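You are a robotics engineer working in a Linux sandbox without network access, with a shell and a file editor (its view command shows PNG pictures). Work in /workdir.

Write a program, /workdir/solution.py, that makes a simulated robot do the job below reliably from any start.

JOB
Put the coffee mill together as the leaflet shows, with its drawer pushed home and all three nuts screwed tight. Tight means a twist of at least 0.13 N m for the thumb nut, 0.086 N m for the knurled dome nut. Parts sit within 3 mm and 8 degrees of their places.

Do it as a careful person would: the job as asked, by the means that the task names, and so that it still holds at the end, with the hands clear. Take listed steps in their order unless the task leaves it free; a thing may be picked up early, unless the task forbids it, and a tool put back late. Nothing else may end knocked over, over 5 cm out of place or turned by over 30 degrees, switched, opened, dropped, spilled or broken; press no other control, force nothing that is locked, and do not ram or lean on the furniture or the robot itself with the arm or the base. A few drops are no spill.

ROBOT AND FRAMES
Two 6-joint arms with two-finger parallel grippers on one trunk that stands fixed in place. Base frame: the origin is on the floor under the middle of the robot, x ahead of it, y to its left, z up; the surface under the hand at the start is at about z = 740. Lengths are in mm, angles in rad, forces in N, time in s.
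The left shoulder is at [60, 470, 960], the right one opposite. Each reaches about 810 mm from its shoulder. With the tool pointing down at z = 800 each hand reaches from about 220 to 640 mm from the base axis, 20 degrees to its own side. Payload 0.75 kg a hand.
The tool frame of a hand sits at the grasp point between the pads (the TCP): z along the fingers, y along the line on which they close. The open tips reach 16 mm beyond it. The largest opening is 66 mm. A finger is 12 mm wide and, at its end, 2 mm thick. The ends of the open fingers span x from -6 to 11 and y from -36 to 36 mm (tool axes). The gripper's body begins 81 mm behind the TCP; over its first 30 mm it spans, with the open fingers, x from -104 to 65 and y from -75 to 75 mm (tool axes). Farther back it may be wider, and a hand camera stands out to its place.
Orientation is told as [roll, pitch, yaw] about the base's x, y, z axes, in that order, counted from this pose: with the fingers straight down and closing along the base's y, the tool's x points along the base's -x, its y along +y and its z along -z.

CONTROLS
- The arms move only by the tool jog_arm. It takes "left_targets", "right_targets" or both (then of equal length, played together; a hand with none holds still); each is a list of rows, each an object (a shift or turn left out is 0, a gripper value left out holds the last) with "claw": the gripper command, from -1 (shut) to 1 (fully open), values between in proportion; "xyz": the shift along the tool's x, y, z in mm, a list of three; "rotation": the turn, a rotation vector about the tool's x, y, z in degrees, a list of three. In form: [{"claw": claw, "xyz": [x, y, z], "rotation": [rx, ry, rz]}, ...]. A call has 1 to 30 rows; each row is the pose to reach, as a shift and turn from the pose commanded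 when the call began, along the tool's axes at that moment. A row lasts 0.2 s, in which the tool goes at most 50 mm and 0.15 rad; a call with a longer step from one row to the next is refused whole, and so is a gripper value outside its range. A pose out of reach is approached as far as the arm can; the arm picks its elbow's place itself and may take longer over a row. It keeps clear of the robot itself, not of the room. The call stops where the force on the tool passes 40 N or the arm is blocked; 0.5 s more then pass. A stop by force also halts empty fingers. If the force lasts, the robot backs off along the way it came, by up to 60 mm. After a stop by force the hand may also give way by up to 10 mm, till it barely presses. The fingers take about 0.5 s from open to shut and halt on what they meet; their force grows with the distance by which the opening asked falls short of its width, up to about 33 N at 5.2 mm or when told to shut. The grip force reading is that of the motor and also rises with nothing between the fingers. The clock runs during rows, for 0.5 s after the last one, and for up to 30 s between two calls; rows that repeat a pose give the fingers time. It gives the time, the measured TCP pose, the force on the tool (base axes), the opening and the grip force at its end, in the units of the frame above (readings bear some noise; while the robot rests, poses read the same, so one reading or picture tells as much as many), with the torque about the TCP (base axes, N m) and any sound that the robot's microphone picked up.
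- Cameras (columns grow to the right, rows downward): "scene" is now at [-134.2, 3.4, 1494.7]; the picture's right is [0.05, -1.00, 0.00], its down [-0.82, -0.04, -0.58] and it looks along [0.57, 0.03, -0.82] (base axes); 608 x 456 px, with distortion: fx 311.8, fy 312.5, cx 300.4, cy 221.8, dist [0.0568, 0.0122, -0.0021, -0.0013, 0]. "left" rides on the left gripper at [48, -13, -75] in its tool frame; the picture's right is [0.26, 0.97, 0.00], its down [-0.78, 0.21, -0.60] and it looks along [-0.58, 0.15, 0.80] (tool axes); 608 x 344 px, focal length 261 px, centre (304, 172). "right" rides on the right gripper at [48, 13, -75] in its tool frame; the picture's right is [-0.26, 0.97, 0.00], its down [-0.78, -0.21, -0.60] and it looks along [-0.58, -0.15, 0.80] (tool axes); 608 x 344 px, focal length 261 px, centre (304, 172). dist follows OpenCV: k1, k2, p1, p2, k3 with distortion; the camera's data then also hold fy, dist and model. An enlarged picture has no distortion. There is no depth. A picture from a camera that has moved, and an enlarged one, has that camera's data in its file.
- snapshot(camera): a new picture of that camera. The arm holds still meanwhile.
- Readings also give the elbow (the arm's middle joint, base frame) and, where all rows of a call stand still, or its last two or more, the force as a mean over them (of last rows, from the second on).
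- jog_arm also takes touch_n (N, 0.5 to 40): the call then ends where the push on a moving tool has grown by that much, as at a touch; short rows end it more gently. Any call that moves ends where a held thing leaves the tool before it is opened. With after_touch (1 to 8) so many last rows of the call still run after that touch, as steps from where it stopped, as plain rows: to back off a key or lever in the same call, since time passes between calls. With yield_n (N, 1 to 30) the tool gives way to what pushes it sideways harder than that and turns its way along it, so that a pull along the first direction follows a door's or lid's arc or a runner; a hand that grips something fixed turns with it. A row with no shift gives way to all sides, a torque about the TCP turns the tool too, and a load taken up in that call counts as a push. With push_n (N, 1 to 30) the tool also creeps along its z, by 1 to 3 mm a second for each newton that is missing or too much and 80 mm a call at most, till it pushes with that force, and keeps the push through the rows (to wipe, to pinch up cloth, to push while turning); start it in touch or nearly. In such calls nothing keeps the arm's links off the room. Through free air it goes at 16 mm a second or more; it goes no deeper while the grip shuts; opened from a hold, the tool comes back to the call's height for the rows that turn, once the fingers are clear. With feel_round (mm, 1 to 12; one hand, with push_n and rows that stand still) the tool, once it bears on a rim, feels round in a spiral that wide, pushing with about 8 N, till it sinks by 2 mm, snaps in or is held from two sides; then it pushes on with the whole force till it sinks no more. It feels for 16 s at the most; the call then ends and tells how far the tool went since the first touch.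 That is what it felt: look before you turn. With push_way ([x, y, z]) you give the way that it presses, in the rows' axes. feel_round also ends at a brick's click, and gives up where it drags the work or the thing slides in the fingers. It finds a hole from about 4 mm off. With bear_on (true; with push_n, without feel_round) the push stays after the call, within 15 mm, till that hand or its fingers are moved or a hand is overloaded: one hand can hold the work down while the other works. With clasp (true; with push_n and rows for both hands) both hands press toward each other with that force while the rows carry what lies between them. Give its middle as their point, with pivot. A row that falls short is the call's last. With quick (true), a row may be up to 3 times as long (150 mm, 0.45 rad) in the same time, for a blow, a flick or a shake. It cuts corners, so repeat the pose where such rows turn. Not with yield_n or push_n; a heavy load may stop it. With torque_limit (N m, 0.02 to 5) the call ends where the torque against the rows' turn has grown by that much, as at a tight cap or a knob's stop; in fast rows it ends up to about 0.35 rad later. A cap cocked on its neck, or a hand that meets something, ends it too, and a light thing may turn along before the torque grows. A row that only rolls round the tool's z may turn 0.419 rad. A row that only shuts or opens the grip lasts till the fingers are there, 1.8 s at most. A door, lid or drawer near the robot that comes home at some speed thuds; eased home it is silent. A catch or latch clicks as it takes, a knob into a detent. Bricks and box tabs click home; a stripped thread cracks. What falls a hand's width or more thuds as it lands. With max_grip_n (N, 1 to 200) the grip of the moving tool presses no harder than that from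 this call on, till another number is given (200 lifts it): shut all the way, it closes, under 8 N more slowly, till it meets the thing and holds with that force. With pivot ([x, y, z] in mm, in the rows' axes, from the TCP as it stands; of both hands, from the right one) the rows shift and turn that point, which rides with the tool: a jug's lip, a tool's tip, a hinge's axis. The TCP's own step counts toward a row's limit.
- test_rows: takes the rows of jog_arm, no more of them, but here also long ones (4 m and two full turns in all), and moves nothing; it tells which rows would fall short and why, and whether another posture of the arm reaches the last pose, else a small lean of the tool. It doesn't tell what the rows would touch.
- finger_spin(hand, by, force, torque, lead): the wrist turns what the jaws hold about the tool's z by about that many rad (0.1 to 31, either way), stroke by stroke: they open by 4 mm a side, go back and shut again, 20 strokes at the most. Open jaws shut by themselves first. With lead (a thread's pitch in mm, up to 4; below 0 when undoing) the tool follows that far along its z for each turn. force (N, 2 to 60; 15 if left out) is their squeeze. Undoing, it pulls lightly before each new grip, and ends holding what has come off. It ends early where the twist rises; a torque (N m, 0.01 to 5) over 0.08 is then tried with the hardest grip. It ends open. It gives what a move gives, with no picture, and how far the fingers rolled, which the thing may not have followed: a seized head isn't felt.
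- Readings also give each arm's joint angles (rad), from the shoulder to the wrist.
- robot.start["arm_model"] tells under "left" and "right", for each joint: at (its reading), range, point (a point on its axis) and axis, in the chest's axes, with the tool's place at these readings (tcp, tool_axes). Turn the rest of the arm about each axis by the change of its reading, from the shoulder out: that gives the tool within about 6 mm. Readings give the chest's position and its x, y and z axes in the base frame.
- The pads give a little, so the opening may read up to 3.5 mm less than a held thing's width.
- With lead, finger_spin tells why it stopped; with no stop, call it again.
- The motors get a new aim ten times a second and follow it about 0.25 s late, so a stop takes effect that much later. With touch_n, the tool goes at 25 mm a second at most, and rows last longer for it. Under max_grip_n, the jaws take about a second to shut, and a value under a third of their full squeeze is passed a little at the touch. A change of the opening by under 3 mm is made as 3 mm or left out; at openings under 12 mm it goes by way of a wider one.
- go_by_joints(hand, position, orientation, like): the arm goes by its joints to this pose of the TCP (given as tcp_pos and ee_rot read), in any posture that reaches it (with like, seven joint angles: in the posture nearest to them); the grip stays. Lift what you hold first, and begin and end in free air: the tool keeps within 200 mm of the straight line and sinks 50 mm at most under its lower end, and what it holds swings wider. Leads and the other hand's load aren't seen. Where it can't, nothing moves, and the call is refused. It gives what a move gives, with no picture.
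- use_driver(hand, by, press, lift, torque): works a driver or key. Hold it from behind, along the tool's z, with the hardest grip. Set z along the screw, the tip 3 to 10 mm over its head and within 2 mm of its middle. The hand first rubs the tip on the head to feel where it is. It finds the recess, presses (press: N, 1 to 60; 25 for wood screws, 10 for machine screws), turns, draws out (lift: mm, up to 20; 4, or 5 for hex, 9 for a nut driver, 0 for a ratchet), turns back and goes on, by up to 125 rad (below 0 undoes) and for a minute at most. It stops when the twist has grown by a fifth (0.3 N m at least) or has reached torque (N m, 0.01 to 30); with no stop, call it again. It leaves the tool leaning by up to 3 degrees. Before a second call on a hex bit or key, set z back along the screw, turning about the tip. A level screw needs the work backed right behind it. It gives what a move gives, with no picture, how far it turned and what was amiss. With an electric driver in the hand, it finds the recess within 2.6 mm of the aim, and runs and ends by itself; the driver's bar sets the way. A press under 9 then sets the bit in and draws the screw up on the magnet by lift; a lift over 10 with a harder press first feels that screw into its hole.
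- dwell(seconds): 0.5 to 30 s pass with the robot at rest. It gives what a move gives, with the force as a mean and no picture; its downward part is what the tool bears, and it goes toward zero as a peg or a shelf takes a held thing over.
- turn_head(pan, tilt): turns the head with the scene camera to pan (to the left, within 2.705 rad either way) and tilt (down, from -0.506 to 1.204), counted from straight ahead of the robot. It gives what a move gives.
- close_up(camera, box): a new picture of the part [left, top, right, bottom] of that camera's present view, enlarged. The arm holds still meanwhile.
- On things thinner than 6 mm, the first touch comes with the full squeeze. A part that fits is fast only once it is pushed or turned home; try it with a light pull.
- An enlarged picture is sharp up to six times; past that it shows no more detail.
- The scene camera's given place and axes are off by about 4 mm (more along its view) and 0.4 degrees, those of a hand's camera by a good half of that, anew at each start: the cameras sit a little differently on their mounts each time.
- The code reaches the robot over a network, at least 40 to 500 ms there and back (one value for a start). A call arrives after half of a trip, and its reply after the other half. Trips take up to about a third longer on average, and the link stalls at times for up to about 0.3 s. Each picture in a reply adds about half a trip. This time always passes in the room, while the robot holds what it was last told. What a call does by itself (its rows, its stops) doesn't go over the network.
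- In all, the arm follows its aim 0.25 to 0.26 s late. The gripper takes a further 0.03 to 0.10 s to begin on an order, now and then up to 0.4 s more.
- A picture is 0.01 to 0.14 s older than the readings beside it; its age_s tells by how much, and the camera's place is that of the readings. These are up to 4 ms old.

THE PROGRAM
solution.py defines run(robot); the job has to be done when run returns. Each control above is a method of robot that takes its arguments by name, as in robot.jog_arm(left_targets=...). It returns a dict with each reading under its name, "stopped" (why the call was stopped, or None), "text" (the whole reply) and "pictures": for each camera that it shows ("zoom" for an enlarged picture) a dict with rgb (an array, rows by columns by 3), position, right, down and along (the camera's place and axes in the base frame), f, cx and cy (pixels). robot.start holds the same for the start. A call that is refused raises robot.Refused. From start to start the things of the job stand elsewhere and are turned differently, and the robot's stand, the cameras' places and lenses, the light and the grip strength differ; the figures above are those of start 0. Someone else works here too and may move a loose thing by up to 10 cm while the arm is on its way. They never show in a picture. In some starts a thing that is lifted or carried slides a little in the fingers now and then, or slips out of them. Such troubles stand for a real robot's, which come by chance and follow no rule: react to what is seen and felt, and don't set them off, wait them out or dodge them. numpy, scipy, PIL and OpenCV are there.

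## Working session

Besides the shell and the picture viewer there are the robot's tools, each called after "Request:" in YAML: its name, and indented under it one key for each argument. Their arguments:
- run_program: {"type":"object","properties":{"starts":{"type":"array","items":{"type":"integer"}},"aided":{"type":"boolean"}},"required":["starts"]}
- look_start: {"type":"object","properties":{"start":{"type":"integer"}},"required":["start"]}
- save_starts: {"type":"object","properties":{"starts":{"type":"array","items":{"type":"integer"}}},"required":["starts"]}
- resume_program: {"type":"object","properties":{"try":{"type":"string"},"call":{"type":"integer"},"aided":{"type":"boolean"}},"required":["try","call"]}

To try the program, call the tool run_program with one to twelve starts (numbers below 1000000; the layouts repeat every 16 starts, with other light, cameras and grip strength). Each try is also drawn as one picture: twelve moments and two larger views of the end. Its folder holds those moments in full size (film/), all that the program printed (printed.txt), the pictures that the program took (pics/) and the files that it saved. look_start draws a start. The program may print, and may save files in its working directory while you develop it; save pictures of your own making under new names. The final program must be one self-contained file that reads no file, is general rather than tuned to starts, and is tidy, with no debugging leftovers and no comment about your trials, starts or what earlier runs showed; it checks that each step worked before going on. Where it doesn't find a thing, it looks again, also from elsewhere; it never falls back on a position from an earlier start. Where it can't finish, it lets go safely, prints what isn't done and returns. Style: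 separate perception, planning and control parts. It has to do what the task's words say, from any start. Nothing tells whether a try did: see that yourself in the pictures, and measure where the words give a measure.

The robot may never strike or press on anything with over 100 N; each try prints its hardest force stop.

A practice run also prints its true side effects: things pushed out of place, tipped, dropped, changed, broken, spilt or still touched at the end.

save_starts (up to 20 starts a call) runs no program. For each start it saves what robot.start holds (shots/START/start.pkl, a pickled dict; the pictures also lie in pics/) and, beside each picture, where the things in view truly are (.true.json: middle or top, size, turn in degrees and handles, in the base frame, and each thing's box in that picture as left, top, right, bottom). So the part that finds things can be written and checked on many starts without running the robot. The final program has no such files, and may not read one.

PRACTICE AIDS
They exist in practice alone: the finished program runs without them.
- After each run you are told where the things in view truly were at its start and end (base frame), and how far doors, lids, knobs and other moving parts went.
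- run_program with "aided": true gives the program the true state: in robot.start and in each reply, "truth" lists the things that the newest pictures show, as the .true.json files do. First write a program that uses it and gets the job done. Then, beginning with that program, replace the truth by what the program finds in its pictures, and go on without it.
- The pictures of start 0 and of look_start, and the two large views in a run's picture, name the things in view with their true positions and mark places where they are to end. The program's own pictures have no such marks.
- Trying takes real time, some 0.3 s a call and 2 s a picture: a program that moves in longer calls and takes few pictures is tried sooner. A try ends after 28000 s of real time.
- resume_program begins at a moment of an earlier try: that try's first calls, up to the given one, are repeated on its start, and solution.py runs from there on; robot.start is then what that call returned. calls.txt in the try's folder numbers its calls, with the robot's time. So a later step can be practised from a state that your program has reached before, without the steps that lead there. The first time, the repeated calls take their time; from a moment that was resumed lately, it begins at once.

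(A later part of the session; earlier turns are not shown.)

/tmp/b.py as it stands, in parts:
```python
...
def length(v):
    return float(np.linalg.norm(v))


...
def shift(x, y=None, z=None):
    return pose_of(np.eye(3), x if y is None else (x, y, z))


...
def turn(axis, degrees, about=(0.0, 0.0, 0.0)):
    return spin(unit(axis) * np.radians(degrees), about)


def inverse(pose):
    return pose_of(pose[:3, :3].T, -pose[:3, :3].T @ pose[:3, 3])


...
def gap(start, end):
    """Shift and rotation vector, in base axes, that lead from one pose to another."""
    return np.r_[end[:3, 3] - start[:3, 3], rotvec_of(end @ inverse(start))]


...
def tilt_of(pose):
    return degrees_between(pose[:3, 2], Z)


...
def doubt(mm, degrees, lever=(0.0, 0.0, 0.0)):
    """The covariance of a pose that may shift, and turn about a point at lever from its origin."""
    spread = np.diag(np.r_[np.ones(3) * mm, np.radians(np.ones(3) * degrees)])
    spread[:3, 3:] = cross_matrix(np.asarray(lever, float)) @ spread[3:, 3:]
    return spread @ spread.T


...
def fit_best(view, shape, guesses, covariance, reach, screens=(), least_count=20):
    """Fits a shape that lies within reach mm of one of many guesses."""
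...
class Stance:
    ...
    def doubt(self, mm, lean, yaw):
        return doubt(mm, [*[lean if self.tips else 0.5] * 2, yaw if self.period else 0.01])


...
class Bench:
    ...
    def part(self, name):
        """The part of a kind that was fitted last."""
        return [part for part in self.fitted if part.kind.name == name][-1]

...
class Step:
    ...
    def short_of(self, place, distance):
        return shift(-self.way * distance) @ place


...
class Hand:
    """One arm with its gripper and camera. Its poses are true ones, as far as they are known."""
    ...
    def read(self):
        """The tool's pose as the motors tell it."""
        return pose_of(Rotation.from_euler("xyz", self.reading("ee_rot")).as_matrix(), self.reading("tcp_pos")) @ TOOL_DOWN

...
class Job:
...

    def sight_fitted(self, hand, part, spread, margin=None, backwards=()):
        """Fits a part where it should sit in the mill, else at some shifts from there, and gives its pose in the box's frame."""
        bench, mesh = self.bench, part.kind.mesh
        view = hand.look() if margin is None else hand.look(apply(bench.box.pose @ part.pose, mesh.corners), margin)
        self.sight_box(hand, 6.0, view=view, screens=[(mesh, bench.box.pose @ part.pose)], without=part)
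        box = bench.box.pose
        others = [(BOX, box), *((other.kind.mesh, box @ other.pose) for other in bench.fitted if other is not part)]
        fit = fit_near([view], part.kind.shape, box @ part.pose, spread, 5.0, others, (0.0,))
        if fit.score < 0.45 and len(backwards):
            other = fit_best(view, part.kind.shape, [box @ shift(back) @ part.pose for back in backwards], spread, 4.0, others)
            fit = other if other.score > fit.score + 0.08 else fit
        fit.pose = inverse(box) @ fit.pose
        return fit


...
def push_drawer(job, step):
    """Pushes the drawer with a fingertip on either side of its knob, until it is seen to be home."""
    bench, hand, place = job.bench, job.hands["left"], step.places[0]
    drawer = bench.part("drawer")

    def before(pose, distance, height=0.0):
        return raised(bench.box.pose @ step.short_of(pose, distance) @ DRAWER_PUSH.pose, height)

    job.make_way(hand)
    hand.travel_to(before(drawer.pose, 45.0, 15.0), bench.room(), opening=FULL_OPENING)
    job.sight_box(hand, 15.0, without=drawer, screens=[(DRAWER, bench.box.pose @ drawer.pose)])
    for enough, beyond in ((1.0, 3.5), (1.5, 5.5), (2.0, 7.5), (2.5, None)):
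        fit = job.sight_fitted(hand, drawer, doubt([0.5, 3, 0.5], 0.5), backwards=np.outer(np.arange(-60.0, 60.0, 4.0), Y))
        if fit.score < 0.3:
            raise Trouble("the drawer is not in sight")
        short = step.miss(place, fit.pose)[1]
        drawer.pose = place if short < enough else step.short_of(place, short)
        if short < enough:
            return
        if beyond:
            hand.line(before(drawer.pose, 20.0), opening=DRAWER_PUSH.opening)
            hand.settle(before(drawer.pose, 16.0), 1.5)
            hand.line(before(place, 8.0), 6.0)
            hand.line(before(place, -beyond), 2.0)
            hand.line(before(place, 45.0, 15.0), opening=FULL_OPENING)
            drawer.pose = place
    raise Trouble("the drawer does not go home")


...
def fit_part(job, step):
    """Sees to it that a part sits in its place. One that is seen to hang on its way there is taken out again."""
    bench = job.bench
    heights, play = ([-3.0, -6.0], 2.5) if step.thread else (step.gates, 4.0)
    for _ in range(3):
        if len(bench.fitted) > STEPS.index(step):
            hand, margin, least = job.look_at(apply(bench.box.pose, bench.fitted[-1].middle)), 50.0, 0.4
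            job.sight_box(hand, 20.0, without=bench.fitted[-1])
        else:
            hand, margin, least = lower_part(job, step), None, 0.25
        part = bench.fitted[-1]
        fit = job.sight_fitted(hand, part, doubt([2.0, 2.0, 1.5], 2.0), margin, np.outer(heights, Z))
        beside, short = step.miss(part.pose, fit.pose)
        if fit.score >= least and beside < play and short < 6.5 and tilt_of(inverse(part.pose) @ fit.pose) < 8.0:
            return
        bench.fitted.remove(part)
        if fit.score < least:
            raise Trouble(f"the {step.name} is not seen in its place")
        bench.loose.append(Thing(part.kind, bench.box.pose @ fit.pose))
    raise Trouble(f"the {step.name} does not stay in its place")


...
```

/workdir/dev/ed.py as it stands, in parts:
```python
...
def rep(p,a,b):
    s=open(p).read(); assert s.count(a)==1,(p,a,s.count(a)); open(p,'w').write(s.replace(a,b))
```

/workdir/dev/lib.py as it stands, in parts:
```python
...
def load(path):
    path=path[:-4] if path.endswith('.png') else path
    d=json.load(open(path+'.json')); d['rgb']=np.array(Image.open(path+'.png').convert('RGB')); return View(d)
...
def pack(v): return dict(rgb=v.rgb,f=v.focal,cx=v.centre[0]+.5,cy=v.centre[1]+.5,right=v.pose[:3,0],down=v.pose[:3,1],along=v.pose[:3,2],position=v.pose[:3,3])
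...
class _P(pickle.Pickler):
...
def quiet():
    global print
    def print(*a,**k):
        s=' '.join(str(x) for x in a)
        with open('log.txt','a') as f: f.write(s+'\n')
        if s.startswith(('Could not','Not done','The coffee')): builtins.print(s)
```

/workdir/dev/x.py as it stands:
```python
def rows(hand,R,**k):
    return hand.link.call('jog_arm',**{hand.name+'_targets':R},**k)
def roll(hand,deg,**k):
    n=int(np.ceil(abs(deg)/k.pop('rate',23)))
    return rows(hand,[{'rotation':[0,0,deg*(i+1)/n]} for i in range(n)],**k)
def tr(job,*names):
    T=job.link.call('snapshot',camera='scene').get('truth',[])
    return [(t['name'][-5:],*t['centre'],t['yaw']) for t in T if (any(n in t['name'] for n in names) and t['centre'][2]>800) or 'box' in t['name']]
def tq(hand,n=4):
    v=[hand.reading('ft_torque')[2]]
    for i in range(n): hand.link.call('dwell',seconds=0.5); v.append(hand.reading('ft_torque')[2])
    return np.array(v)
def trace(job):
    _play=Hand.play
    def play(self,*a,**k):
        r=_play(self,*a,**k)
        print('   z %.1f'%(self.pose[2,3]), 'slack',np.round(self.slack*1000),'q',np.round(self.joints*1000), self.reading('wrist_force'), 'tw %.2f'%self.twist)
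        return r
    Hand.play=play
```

View /workdir/pics/m.png

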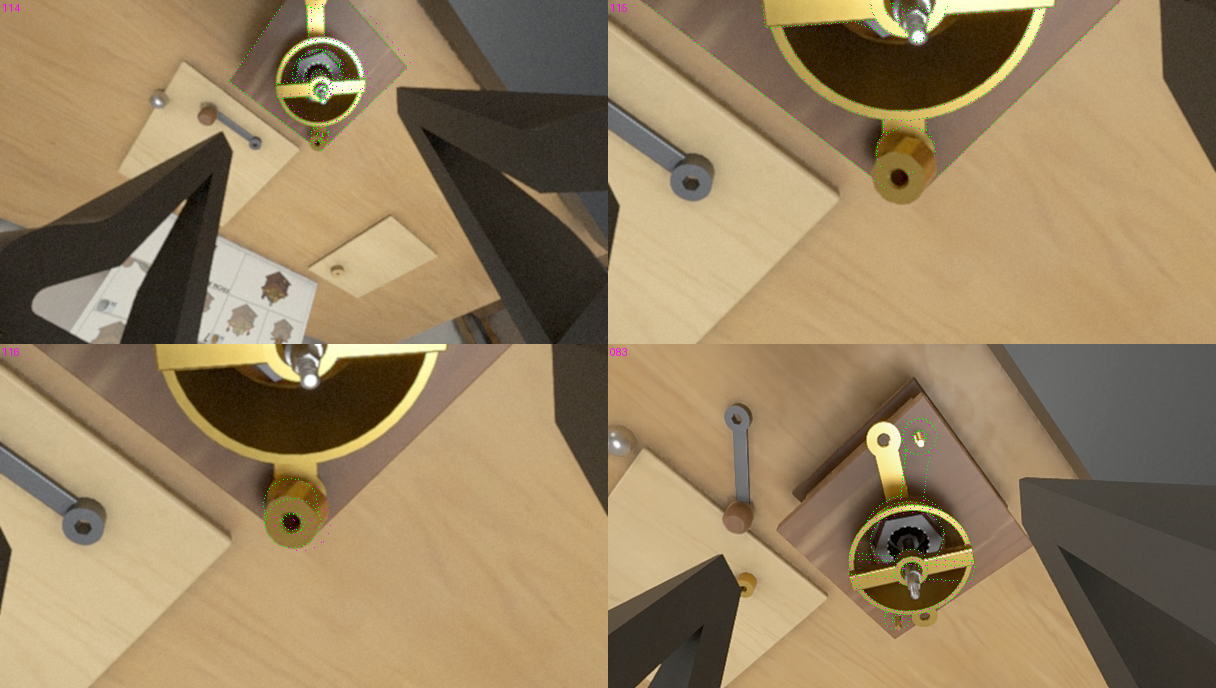

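```bash
cd /workdir && cat src/f_plan.py
```

```text
# =============================================================================
# Planning: room for the hand, grips and ways.
# =============================================================================


class Solid:
    """Convex pieces that move together, to measure their distance from other things."""

    def __init__(self, *pieces):
        self.pieces = [np.reshape(piece, (-1, 3)) for piece in pieces]
        self.corners = np.concatenate(self.pieces)
        self.planes = [np.unique(ConvexHull(piece).equations.round(3), axis=0).astype(np.float32) for piece in self.pieces]

    def distance(self, points, limit):
        """The distance to the nearest of the points, negative inside, and limit at the most."""
        for piece, planes in zip(self.pieces, self.planes):
            near = points[np.all((points > piece.min(0) - limit) & (points < piece.max(0) + limit), axis=1)]
            if len(near):
                limit = min(limit, float((near @ planes[:, :3].T + planes[:, 3]).max(1).min()))
        return limit


FULL_OPENING = 66.0


def hand_solid(opening, *loads):
    """The gripper in the tool frame, with the boxes round what it carries: pairs of a mesh and its pose."""
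    finger = finger_lofts(opening, -72.0)[0]
    carried = [apply(pose, block(*zip(mesh.corners.min(0), mesh.corners.max(0)))) for mesh, pose in loads]
    return Solid(finger, finger * [1, -1, 1], block((-104, 65), (-75, 75), (-200, -81)),
                 block((-30, 65), (-45, 45), (-81, -68)), *carried)


@lru_cache(maxsize=16)
def bare_hand(opening):
    return hand_solid(opening)


ROBOT_PLATE = Mesh(block((150, 182), (-320, 320), (800, 835)))


class Room:
    """Bodies on the table that a hand has to keep clear of."""

    def __init__(self, bodies, boards=()):
        self.boards = boards
        self.points = np.concatenate([ROBOT_PLATE.skin, *(apply(pose, mesh.skin) for mesh, pose in bodies)])

    def floor(self, points, border=0.0):
        """The height of the table or board under each point."""
        heights = np.full(len(points), TABLE_Z)
        for mesh, pose in self.boards:
            over = np.all(np.abs(apply(inverse(pose), points)[:, :2]) < mesh.corners.max(0)[:2] + border, axis=1)
            heights[over] = BOARD_Z
        return heights

    def headroom(self, solid, pose):
        corners = apply(pose, solid.corners)
        return float((corners[:, 2] - self.floor(corners, 3.0)).min())

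    def depth_of(self, body):
        """How far a body lies below the top of what stands within its outline."""
        corners = apply(body[1], body[0].corners)
        walls = ConvexHull(corners[:, :2]).equations
        within = (self.points[:, :2] @ walls[:, :2].T + walls[:, 2]).max(1) < 0.0
        return max(0.0, self.points[within, 2].max(initial=0.0) - corners[:, 2].min())

    def clearance(self, solid, pose, limit=20.0):
        corners = apply(pose, solid.corners)
        near = np.all((self.points > corners.min(0) - limit) & (self.points < corners.max(0) + limit), axis=1)
        return solid.distance(apply(inverse(pose), self.points[near]).astype(np.float32), limit)


def strain(arm, pose):
    """How awkward a pose, or each of many, is for an arm: 0 for an easy one, infinite where it is out of reach."""
    stretch = np.linalg.norm(arm.reach(pose), axis=-1)
    _, _, _, roll, bend, twist = np.moveaxis(np.abs(arm.solve(pose)), -1, 0)
    excess = np.array([(stretch - 500) / 60, (stretch - 560) / 20, (0.7 - bend) / 0.25, (twist - 2.5) / 0.4])
    beyond = (stretch > 597) | (bend < 0.3) | (bend > 2.1) | (roll > 1.7) | (twist > 2.9)
    return np.where(beyond, np.inf, (np.maximum(excess, 0.0) ** 2).sum(0))


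class Grip:
    """The tool's pose in a part's frame, the width that it holds and the opening to come with."""

    def __init__(self, point, tips, azimuth, lean, width, opening, cost=0.0, middle=2.5, rest=HERE):
        """With the part resting so, the pads meet it at point and reach down to the height tips. A lean lowers the camera's side."""
        angle, spot = np.radians(lean), apply(rest, point)
        beyond = (spot[2] - tips - 5 * abs(np.sin(angle))) / np.cos(angle)
        self.pose = inverse(rest) @ shift(spot) @ turn(Z, azimuth) @ turn(Y, -lean) @ TOOL_DOWN @ shift(-middle, 0.0, beyond - 16.0)
        self.point, self.width, self.opening, self.up = point, width, opening, rest[2, :3]
        self.cost = cost + (lean / 25) ** 2

    def holds(self, opening):
        """Whether the part is between fingers that have shut to this opening."""
        return max(self.width - 4.0, self.width / 2) < opening < self.width + 2.0


LEANS = range(-30, 51, 5)
GRIPS = {
    "box": [Grip(apply(turn(Z, side), (0, 46.5, 82.5)), 76.5, side + flip, lean, 47, 63, side % 180 == 0)
            for side in range(0, 360, 90) for flip in (0, 180) for lean in LEANS],
    "drawer": [Grip((0, -17, 22), 12, 90, lean, 56, 66) for lean in LEANS],
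    "ring": [Grip((0, 0, 19.5), 13.5, azimuth, lean, 44, 62) for azimuth in range(30, 360, 60) for lean in LEANS],
    "spindle": [Grip((0, 0, 49), 49 - 7 * np.cos(np.radians(lean)) - 5 * np.sin(np.radians(lean)), azimuth, lean, 10, 40)
                for azimuth in range(0, 360, 15) for lean in range(0, 36, 5)],
    "hopper": [Grip((0, 0, 46.5), 37, side + off, lean, 22, 42, (off / 15) ** 2)
               for side in (90, 270) for off in (-30, -15, 0, 15, 30) for lean in LEANS if abs(off) + lean <= 60],
    "crank": [Grip((0, 0, 7), 2, side + off, lean, 20, 44, (off / 15) ** 2 + side / 90)
              for side in (0, 180) for off in (-30, -15, 0, 15, 30) for lean in LEANS if side == 0 or lean <= 35],
    "thumb nut": [Grip((0, 0, 10), 4, azimuth, lean, 19.5, 42) for azimuth in range(0, 360, 15) for lean in LEANS],
    "dome nut": [Grip((0, 0, 8), 2.5, azimuth, lean, 21.5, 44) for azimuth in range(0, 360, 15) for lean in LEANS]}
SPARE_GRIPS = {
    "drawer": [Grip((0, y, 22), 12, azimuth, lean, 56, 66) for y in (-17, 9, 35) for azimuth in (90, 270) for lean in LEANS]
    + [Grip((*point, 25), 18, azimuth + flip, lean, 3.8, 24, 1.5) for point, azimuth in (((0, 55), 0), ((26, 12), 90), ((-26, 12), 90))
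       for flip in (0, 180) for lean in range(-30, 36, 5)],
    "crank": [Grip((80, 0, 25), 16, azimuth, lean, 23.5, 44, 1.0) for azimuth in range(0, 360, 30) for lean in LEANS]}


def add_lying_grips(name, height, width):
    """A round part that has fallen over is taken from its top end at a slant, so that the hand can stand it up.
    Where that cannot be done, it is first moved by any grip, also with the hand canted to one side."""
    rest, point = KINDS[name].stances[1].pose, (0, 0, height)
    GRIPS[name] += [Grip(point, 2.5, 180, lean, width, width + 22, rest=rest) for lean in (45, 50)]
    SPARE_GRIPS[name] = [Grip(point, 2.5, azimuth, lean, width, width + 22, rest=rest) for azimuth in (0, 180) for lean in LEANS]
    for azimuth, lean, cant in product((0, 180), (-25, 0, 20, 35), (-42, -30, -15, 0, 15, 30, 42)):
        grip = Grip(point, apply(rest, point)[2] - 4.0, azimuth, lean, width, width + 12, 2.0 + (cant / 20) ** 2, rest=rest)
        grip.pose = turn(Z, cant) @ grip.pose
        SPARE_GRIPS[name].append(grip)


add_lying_grips("spindle", 49, 10)
add_lying_grips("thumb nut", 8, 19.5)
add_lying_grips("dome nut", 7.5, 21.5)
STAND_OFF = 65.0
DRAWER_PUSH = Grip((0, -38, 19), 16.5, 90, 30, 30, 30, middle=-1.33)


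def backed(pose, distance):
    return pose @ shift(0.0, 0.0, -distance)


def raised(pose, height):
    return shift(0.0, 0.0, height) @ pose


def crowding(room, grip, tool):
    """How narrow it is for the open hand on its way to a grip: 0 in the open, infinite where it would hit."""
    solid = bare_hand(grip.opening)
    gap_left = min(room.clearance(solid, backed(tool, distance), 15.0) for distance in (0.0, 20.0, STAND_OFF))
    return np.inf if gap_left < 2.5 or room.headroom(solid, tool) < -4.0 else ((15.0 - gap_left) / 6) ** 2


def arc(first, last, lift):
    """Joint angles from 0 to 1 along a way that the shoulder raises by lift rad in between."""
    def course(share):
        rise = lift * min(1.0, share / 0.2, (1 - share) / 0.2)
        ahead = np.clip((share - 0.15) / 0.7, 0.0, 1.0) if lift else share
        return first + (last - first) * ahead + rise * np.array([0.0, -1.0, 0.0, 0.0, 0.6, 0.0])

    return course


def plan_way(arm, room, solid, first, last):
    """The lowest arc between two postures that is nowhere nearer to things than at its ends, or than 25 mm."""
    def gaps(course):
        poses = [arm.forward(course(share)) for share in np.linspace(0.0, 1.0, 25)]
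        return np.array([min(room.clearance(solid, pose, 25.0), room.headroom(solid, pose)) for pose in poses])

    best = None
    for lift in (0.0, 0.06, 0.12, 0.2, 0.3, 0.4):
        course = arc(first, last, lift)
        along = gaps(course)
        wanted = np.minimum(np.minimum(along[0] + np.arange(25) * 3.0, along[-1] + np.arange(25)[::-1] * 3.0), 25.0)
        short = (wanted - along).max()
        if best is None or short < best[0]:
            best = short, course
        if short < 2.0:
            break
    return best[1]


BOX_SOLID = Solid(block((-70, 70), (-70, 70), (0, LID_Z)))
WORK_X, WORK_Y, WORK_YAW = 303.0, -80.0, 180.0


def level(pose):
    """A pose of the box as it stands on the table."""
    middle = apply(pose, Z * LID_Z)
    return upright(middle[0], middle[1], TABLE_Z, yaw_of(pose))


def plan_box_way(box, room):
    """The poses that draw the box out from between the boards and turn it to where both hands reach it."""
    start, yaw, best = box[:2, 3], yaw_of(box), (np.inf, None)
    angle = wrap(WORK_YAW - yaw)
    for aside in (0.0, 15.0, -15.0, 35.0, -35.0, 55.0):
        goal = np.array([WORK_X, WORK_Y + aside])
        narrow = (45.0 - room.clearance(BOX_SOLID, upright(*goal, TABLE_Z, WORK_YAW), 45.0)) / 6
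        for slant in (0.0, 0.1, -0.1, 0.25, -0.25):
            out = np.array([WORK_X, start[1] + slant * (start[0] - WORK_X)]) if start[0] > WORK_X + 25 else start
            draw = np.linspace(0, 1, 1 + int(length(out - start) / 15), endpoint=False)
            swivel = np.linspace(0, 1, 2 + int(max(length(goal - out) / 15, abs(angle) / 8)))
            way = ([upright(*(start + (out - start) * s), TABLE_Z, yaw) for s in draw]
                   + [upright(*(out + (goal - out) * s), TABLE_Z, yaw + angle * s) for s in swivel])
            cost = narrow + abs(aside) / 10 + abs(slant) * 4 + max(20.0 - room.clearance(BOX_SOLID, pose) for pose in way[2:] or way)
            best = min(best, (cost, way), key=lambda choice: choice[0])
    return best[1]


def plan_box_stroke(arms, way, room):
    """The arm and grip that take the box farthest along a way, and the poses up to there."""
    best = (np.inf, None, None, None)
    for name, arm in arms.items():
        for grip in GRIPS["box"]:
            tools = np.array(way) @ grip.pose
            worst = strain(arm, tools[0]) + 0.3 * strain(arm, backed(tools[0], STAND_OFF))
            jumps = np.abs(np.diff(arm.solve(tools)[:, 5])) > 1.0
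            count = np.argmax(np.r_[False, jumps | (strain(arm, tools[1:]) > max(worst, 6.0)), True])
            cost = grip.cost + worst + 0.5 * (len(way) - count) + 3.0 * (count < len(way))
            if count > 1 and cost < best[0]:
                cost += crowding(room, grip, way[0] @ grip.pose)
                best = min(best, (cost, name, grip, way[:count]), key=lambda choice: choice[0])
    return best[1:]


EYE = np.array([48.0, 0.0, -75.0])


def plan_viewpoint(arms, spot, distance, room, screens=()):
    """The arm and pose from which a hand's camera sees, between the open fingers, round a spot that screens may hide."""
    def cost(choice):
        name, aside, lean = choice
        pose = pose_for(*choice)
        if strain(arms[name], pose) > 50 or room.clearance(bare_hand(FULL_OPENING), pose, 30.0) < 30.0:
            return np.inf
        hidden = np.zeros(len(around), bool)
        for mesh, place in screens:
            hidden |= mesh.hides(apply(inverse(place) @ pose, EYE), apply(inverse(place), around))
        return strain(arms[name], pose) + abs(lean) / 20 + abs(aside) / 60 + 20.0 * hidden.mean()

    def pose_for(name, aside, lean):
        facing = turn(Z, heading(spot - arms[name].shoulder) + aside)
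        return shift(spot) @ facing @ turn(Y, -lean) @ TOOL_DOWN @ shift(distance * 0.5, 0, -distance)

    around = spot + np.concatenate([circle(10.0, 0.0, 4), circle(25.0, 0.0, 8), circle(50.0, 0.0, 12)])
    best = min(product(arms, range(-120, 121, 30), range(-20, 50, 10)), key=cost)
    return best[0], pose_for(*best)


def plan_search(bench, guess):
    """The spots round which a part is looked for: where the head has seen it, behind the mill, on its lid, and all over the table."""
    middle, height = bench.box.middle, (TABLE_Z + BOARD_Z) / 2
    behind = middle + unit((middle - bench.head[:3, 3]) * [1, 1, 0]) * 110.0
    spots = [*([guess.middle] if guess else []), behind, *product((540.0, 320.0), (-290.0, 0.0, 290.0))]
    return [*(np.r_[spot[:2], height] for spot in spots), np.r_[middle[:2], TABLE_Z + LID_Z]]


def seats(place, step):
    """A part's place in the box's frame, in each of the turns that will do."""
    return [place @ turn(Z, angle) for angle in np.arange(0.0, 360.0, step)]


class Thread:
    """How a nut is screwed down: to what height, with what twist, by which hands, and how their fingers stand over its seat."""

    def __init__(self, seat, least, wanted, hands, tips, headings):
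        self.seat, self.least, self.wanted = seat, least, wanted
        self.hands, self.tips, self.headings = hands, tips, headings


class Step:
    """A part with its places and the way that it goes in. At each gate, so many mm short of its place, it enters something."""

    def __init__(self, name, places, way, above, gates, point=ORIGIN, thread=None):
        self.name, self.places, self.way = name, places, np.array(way, float)
        self.above, self.gates, self.point, self.thread = above, gates, np.array(point, float), thread

    def miss(self, place, pose):
        """How far a part is beside its way to a place, and how far short of that place."""
        miss = apply(pose, self.point) - apply(place, self.point)
        return length(miss - self.way * (miss @ self.way)), float(-miss @ self.way)

    def short_of(self, place, distance):
        return shift(-self.way * distance) @ place


CRANK_Z = 146.0
CRANK_DROOP = turn(Y, 8.0, (6.0, 0.0, 0.0))
STUD_THREAD = Thread(90.7, 0.13, 0.21, ("left", "right"), 7.5, (45, 225))
SPINDLE_THREAD = Thread(CRANK_Z + 13, 0.086, 0.18, ("right",), 4.0, range(0, 360, 15))
STEPS = [Step("drawer", [shift(0, -29.0, 9.5)], Y, 111.4, [88.0], (0, 57, 0)),
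         Step("ring", seats(shift(0, 0, POCKET_Z), 60), -Z, 32.0, [11.3]),
         Step("spindle", seats(shift(0, 0, 60.7), 15), -Z, 54.0, [24.0, 14.0]),
         Step("hopper", seats(upright(0, 0, LID_Z + 1, 45), 180), -Z, 98.0, [40.5, 15.7], (0, 0, 30)),
         Step("thumb nut", seats(shift(STUD_XY, STUD_XY, 96.9), 15), -Z, 24.0, [5.8], thread=STUD_THREAD),
         Step("thumb nut", seats(shift(-STUD_XY, -STUD_XY, 96.9), 15), -Z, 24.0, [5.8], thread=STUD_THREAD),
         Step("crank", seats(shift(0, 0, CRANK_Z), 60), -Z, 38.0, [22.2, 11.4]),
         Step("dome nut", seats(shift(0, 0, CRANK_Z + 16.8), 15), -Z, 22.0, [5.4], thread=SPINDLE_THREAD)]
BLOCK_HEADING = 70.0
SPINDLE_PLAY = 0.8


def plan_places(step, bench):
    """A step's places, as what is already fitted has left them."""
    if step.name == "crank":
        places = [turn(Z, yaw_of(bench.part("spindle").pose)) @ place for place in step.places]
        return [place for place in places if 30 <= (yaw_of(bench.box.pose @ place) - BLOCK_HEADING) % 360 < 150]
    if step.name == "dome nut":
        return [shift(bench.part("crank").pose[:3, 0] * [1, 1, 0] * SPINDLE_PLAY) @ place for place in step.places]
    return step.places


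def plan_block(box):
    """The pose in which a level hand's shut fingers stand in the way of the crank's knob."""
    return shift(box[:3, 3]) @ turn(Z, BLOCK_HEADING) @ shift(71.0, 0.0, CRANK_Z + 12) @ turn(Y, 88) @ TOOL_DOWN


STROKE = 45.0
PIVOT = np.array([2.5, 0.0, 10.0])


def plan_strokes(arms, box, seat, thread):
    """The arm that turns a nut, and its tool's pose in the box's frame halfway through a stroke."""
    def cost(choice):
        arm, ends = arms[choice[0]], np.array([box @ choice[1] @ turn(Z, angle, PIVOT) for angle in (-STROKE, 0.0, STROKE)])
        return (strain(arm, ends) + (arm.solve(ends)[:, 5] / 2) ** 2).sum() + 2.0 * (choice[0] == "left")

    stances = [upright(*seat + Z * thread.tips, angle) @ TOOL_DOWN @ shift(-PIVOT[0], 0.0, -16.0) for angle in thread.headings]
    return min(product(arms, stances), key=cost)


def plan_place(arm, held, goals, room, opening, onward=0.0):
    """The cost and the number of the goal at which a part that is held so is best put down."""
    solid, best, tools = bare_hand(opening), (np.inf, 0), np.array(goals) @ inverse(held)
    costs = onward + strain(arm, tools) + 0.5 * strain(arm, raised(tools, 40.0)) + (arm.solve(tools)[:, 5] / 2) ** 2
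    for number in np.argsort(costs):
        if costs[number] >= best[0]:
            break
        gap_left = room.clearance(solid, tools[number], 10.0) if room.headroom(solid, tools[number]) > -4.0 else -np.inf
        if gap_left > -2.5:
            best = min(best, (costs[number] + ((10.0 - gap_left) / 4) ** 2, number))
    return best


def grip_costs(arm, poses, grips):
    """How awkward it is for an arm to take a part at each of some poses by each of some grips."""
    own, ups = np.array([grip.pose for grip in grips]), np.array([grip.up for grip in grips])
    return (np.array([strain(arm, pose @ own) + 0.3 * strain(arm, backed(pose @ own, STAND_OFF)) for pose in poses])
            + [grip.cost for grip in grips] + np.where(np.array(poses)[:, 2, :3] @ ups.T > 0.64, 0.0, np.inf))


def plan_pick(arms, thing, grips, goals, room, onward=0.0):
    """The cost, arm and grip with which a part is best taken to one of some goals."""
    choices = [(cost, name, grip) for name, arm in arms.items()
               for cost, grip in zip(grip_costs(arm, [thing.pose], grips)[0], grips)]
    best = (np.inf, None, None)
    for cost, name, grip in sorted(choices, key=lambda choice: choice[0]):
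        if cost + np.min(onward) >= best[0]:
            break
        cost += crowding(room, grip, thing.pose @ grip.pose)
        if cost < best[0]:
            cost += plan_place(arms[name], inverse(grip.pose), goals, room, grip.width, onward)[0]
            best = min(best, (cost, name, grip), key=lambda choice: choice[0])
    return best


REGRIP = 10.0
REST_SPOTS = ((330.0, 240.0), (290.0, 90.0), (320.0, -270.0))


def list_rests(kind, room):
    """Poses in which a part can be put down on the free table."""
    taken = cKDTree(np.concatenate([room.points, *(apply(pose, mesh.skin) for mesh, pose in room.boards)])[:, :2])
    grid = np.array(list(product(np.arange(280.0, 381.0, 10.0), np.arange(-380.0, 381.0, 10.0))))
    lack = np.maximum(kind.mesh.radius + 25.0 - taken.query(grid)[0], 0.0)
    spots = [grid[np.argmin(np.linalg.norm(grid - spot, axis=1) + 20.0 * lack)] for spot in REST_SPOTS]
    return [upright(*spot, TABLE_Z, yaw) @ stance.centred(kind.mesh) for spot in spots for stance in kind.stances for yaw in range(0, 360, 15)]


def plan_rests(arms, kind, goals, room):
    """Where a part can be put down to be taken anew, and the cost from each such pose on to one of some goals."""
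    rests = list_rests(kind, room)
    grips = GRIPS[kind.name] + SPARE_GRIPS.get(kind.name, [])
    holds = np.array([grip_costs(arm, rests, grips) for arm in arms.values()])
    onward = np.array([[plan_place(arm, inverse(grip.pose), goals, room, grip.width)[0] if grip in GRIPS[kind.name] else np.inf
                        for grip in grips] for arm in arms.values()])
    for _ in range(2):
        totals = (holds + onward[:, None]).min(0)
        costs = REGRIP + totals.min(1) + [crowding(room, grips[k], rest @ grips[k].pose) for rest, k in zip(rests, totals.argmin(1))]
        onward = np.minimum(onward, (holds + costs[:, None]).min(1))
    return rests, costs
```

```bash
cd /workdir && df -h . | tail -1 && du -sh runs && cat > /tmp/e.py <<'EOF'
exec(open('/workdir/dev/ed.py').read())
rep('src/h_job.py','''    def sight_fitted(self, hand, part, spread, margin=None, backwards=()):
        """Fits a part where it should sit in the mill, else at some shifts from there, and gives its pose in the box's frame."""''','''    def sight_fitted(self, hand, part, spread, margin=None, hitches=()):
        """Fits a part where it should sit in the mill, else in some poses in which it may have stuck. All are in the box's frame."""''')
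rep('src/h_job.py','''        if fit.score < 0.45 and len(backwards):
            other = fit_best(view, part.kind.shape, [box @ shift(back) @ part.pose for back in backwards], spread, 4.0, others)
''','''        if fit.score < 0.5 and hitches:
            other = fit_best(view, part.kind.shape, [box @ pose for pose in hitches], spread, 4.0, others)
''')
rep('src/i_steps.py','''        fit = job.sight_fitted(hand, drawer, doubt([0.5, 3, 0.5], 0.5), backwards=np.outer(np.arange(-60.0, 60.0, 4.0), Y))
''','''        fit = job.sight_fitted(hand, drawer, doubt([0.5, 3, 0.5], 0.5), hitches=step.hitches(place))
''')
rep('src/i_steps.py','''    heights, play = ([-3.0, -6.0], 2.5) if step.thread else (step.gates, 4.0)
''','''    play = 2.5 if step.thread else 4.0
''')
rep('src/i_steps.py','margin, np.outer(heights, Z))','margin, step.hitches(part.pose))')
rep('src/i_steps.py','short < 6.5 and tilt_of(inverse(part.pose) @ fit.pose) < 8.0:','short < 6.5 and np.degrees(length(gap(part.pose, fit.pose)[3:])) < 8.0:')
rep('src/f_plan.py','''        return shift(-self.way * distance) @ place

''','''        return shift(-self.way * distance) @ place

    def hitches(self, place):
        """Poses in which the part may be found instead: on its way in, turned beside its seat, or down its thread."""
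        distances = range(0, 88, 4) if self.name == "drawer" else (-3.0, -6.0) if self.thread else (0.0, *self.gates)
        turns = range(-30, 31, 10) if self.name in ("ring", "hopper") else (0,)
        return [self.short_of(place, distance) @ turn(Z, angle) for distance in distances for angle in turns]

''')
EOF
python3 /tmp/e.py && python3 build.py /tmp/b.py && grep -n "backwards" src/*.py dev/*.py; cat dev/full.py; cat dev/ed.py
```

```text
/dev/vda        252G  7.0G   75G   9% /
5.5G	runs
exec(open('/workdir/dev/lib.py').read()); exec(open('/workdir/dev/x.py').read()); quiet()
def sub(p, a, b, new):
    s=open(p).read(); i=s.index(a); j=len(s) if b is None else s.index(b,i)
    open(p,'w').write(s[:i]+new+s[j:])
def rep(p,a,b):
    s=open(p).read(); assert s.count(a)==1,(p,a,s.count(a)); open(p,'w').write(s.replace(a,b))
```

```bash
cd /workdir && grep -h "CHECK" runs/04[12]_start*/log.txt | grep -v drawer | python3 -c "
import sys,re,numpy as np,collections
d=collections.defaultdict(list)
for l in sys.stdin:
    m=re.match(r'\s*CHECK (.*?) \[(.*)\] (.*)',l); v=np.array(m[2].split(),float); d[m[1]].append((np.linalg.norm(v[3:]),float(m[3])))
for k,v in d.items(): v=np.array(v); print(k,len(v),np.round(np.sort(v[:,0])[-4:],1),np.sort(v[:,1])[:5])
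"
cat > dev/full.py <<'EOF'
exec(open('/workdir/dev/lib.py').read()); exec(open('/workdir/dev/x.py').read()); quiet()
_locate=Hand.locate
def locate(self,view,shape,expected,own_doubt,reach,screens=(),least=0.35):
    global fit_near
    inner=fit_near
    def spy(views,shape,expected,cov,reach,screens,rolls,scales):
        d=dict(view=pack(view),vs=list(view.screens),shape=shape,expected=expected,cov=cov,reach=reach,screens=screens,rolls=rolls,scales=scales)
        f=inner(views,shape,expected,cov,reach,screens,rolls,scales)
        if reach>12 and self.load:
            os.makedirs('dump',exist_ok=True); d.update(pose=f.pose,score=f.score,load=self.load.kind.name)
            d['vs']=[(None,p) for m,p in d['vs']]; d['opening']=self.opening
            with open('dump/%03d.pkl'%LOG['n'],'wb') as fh: _P(fh).dump(d)
        return f
    fit_near=spy
    try: return _locate(self,view,shape,expected,own_doubt,reach,screens,least)
    finally: fit_near=inner
Hand.locate=locate
EOF
cp dev/full.py solution.py; python3 -c "exec(open('/workdir/solution.py').read()); print(run)"; rm -f log.txt
```

```text
ring 24 [0.6 0.6 0.7 1.3] [0.52 0.55 0.59 0.6  0.61]
spindle 21 [0.8 0.8 0.8 1.1] [0.41 0.43 0.46 0.48 0.48]
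hopper 21 [0.8 0.8 0.8 0.9] [0.42 0.61 0.64 0.64 0.66]
thumb nut 42 [0.9 1.  1.  1.1] [0.32 0.46 0.55 0.55 0.56]
crank 21 [3.4 3.9 4.3 5.2] [0.41 0.45 0.49 0.5  0.51]
dome nut 21 [1.1 1.1 1.3 1.7] [0.38 0.41 0.51 0.52 0.53]
```

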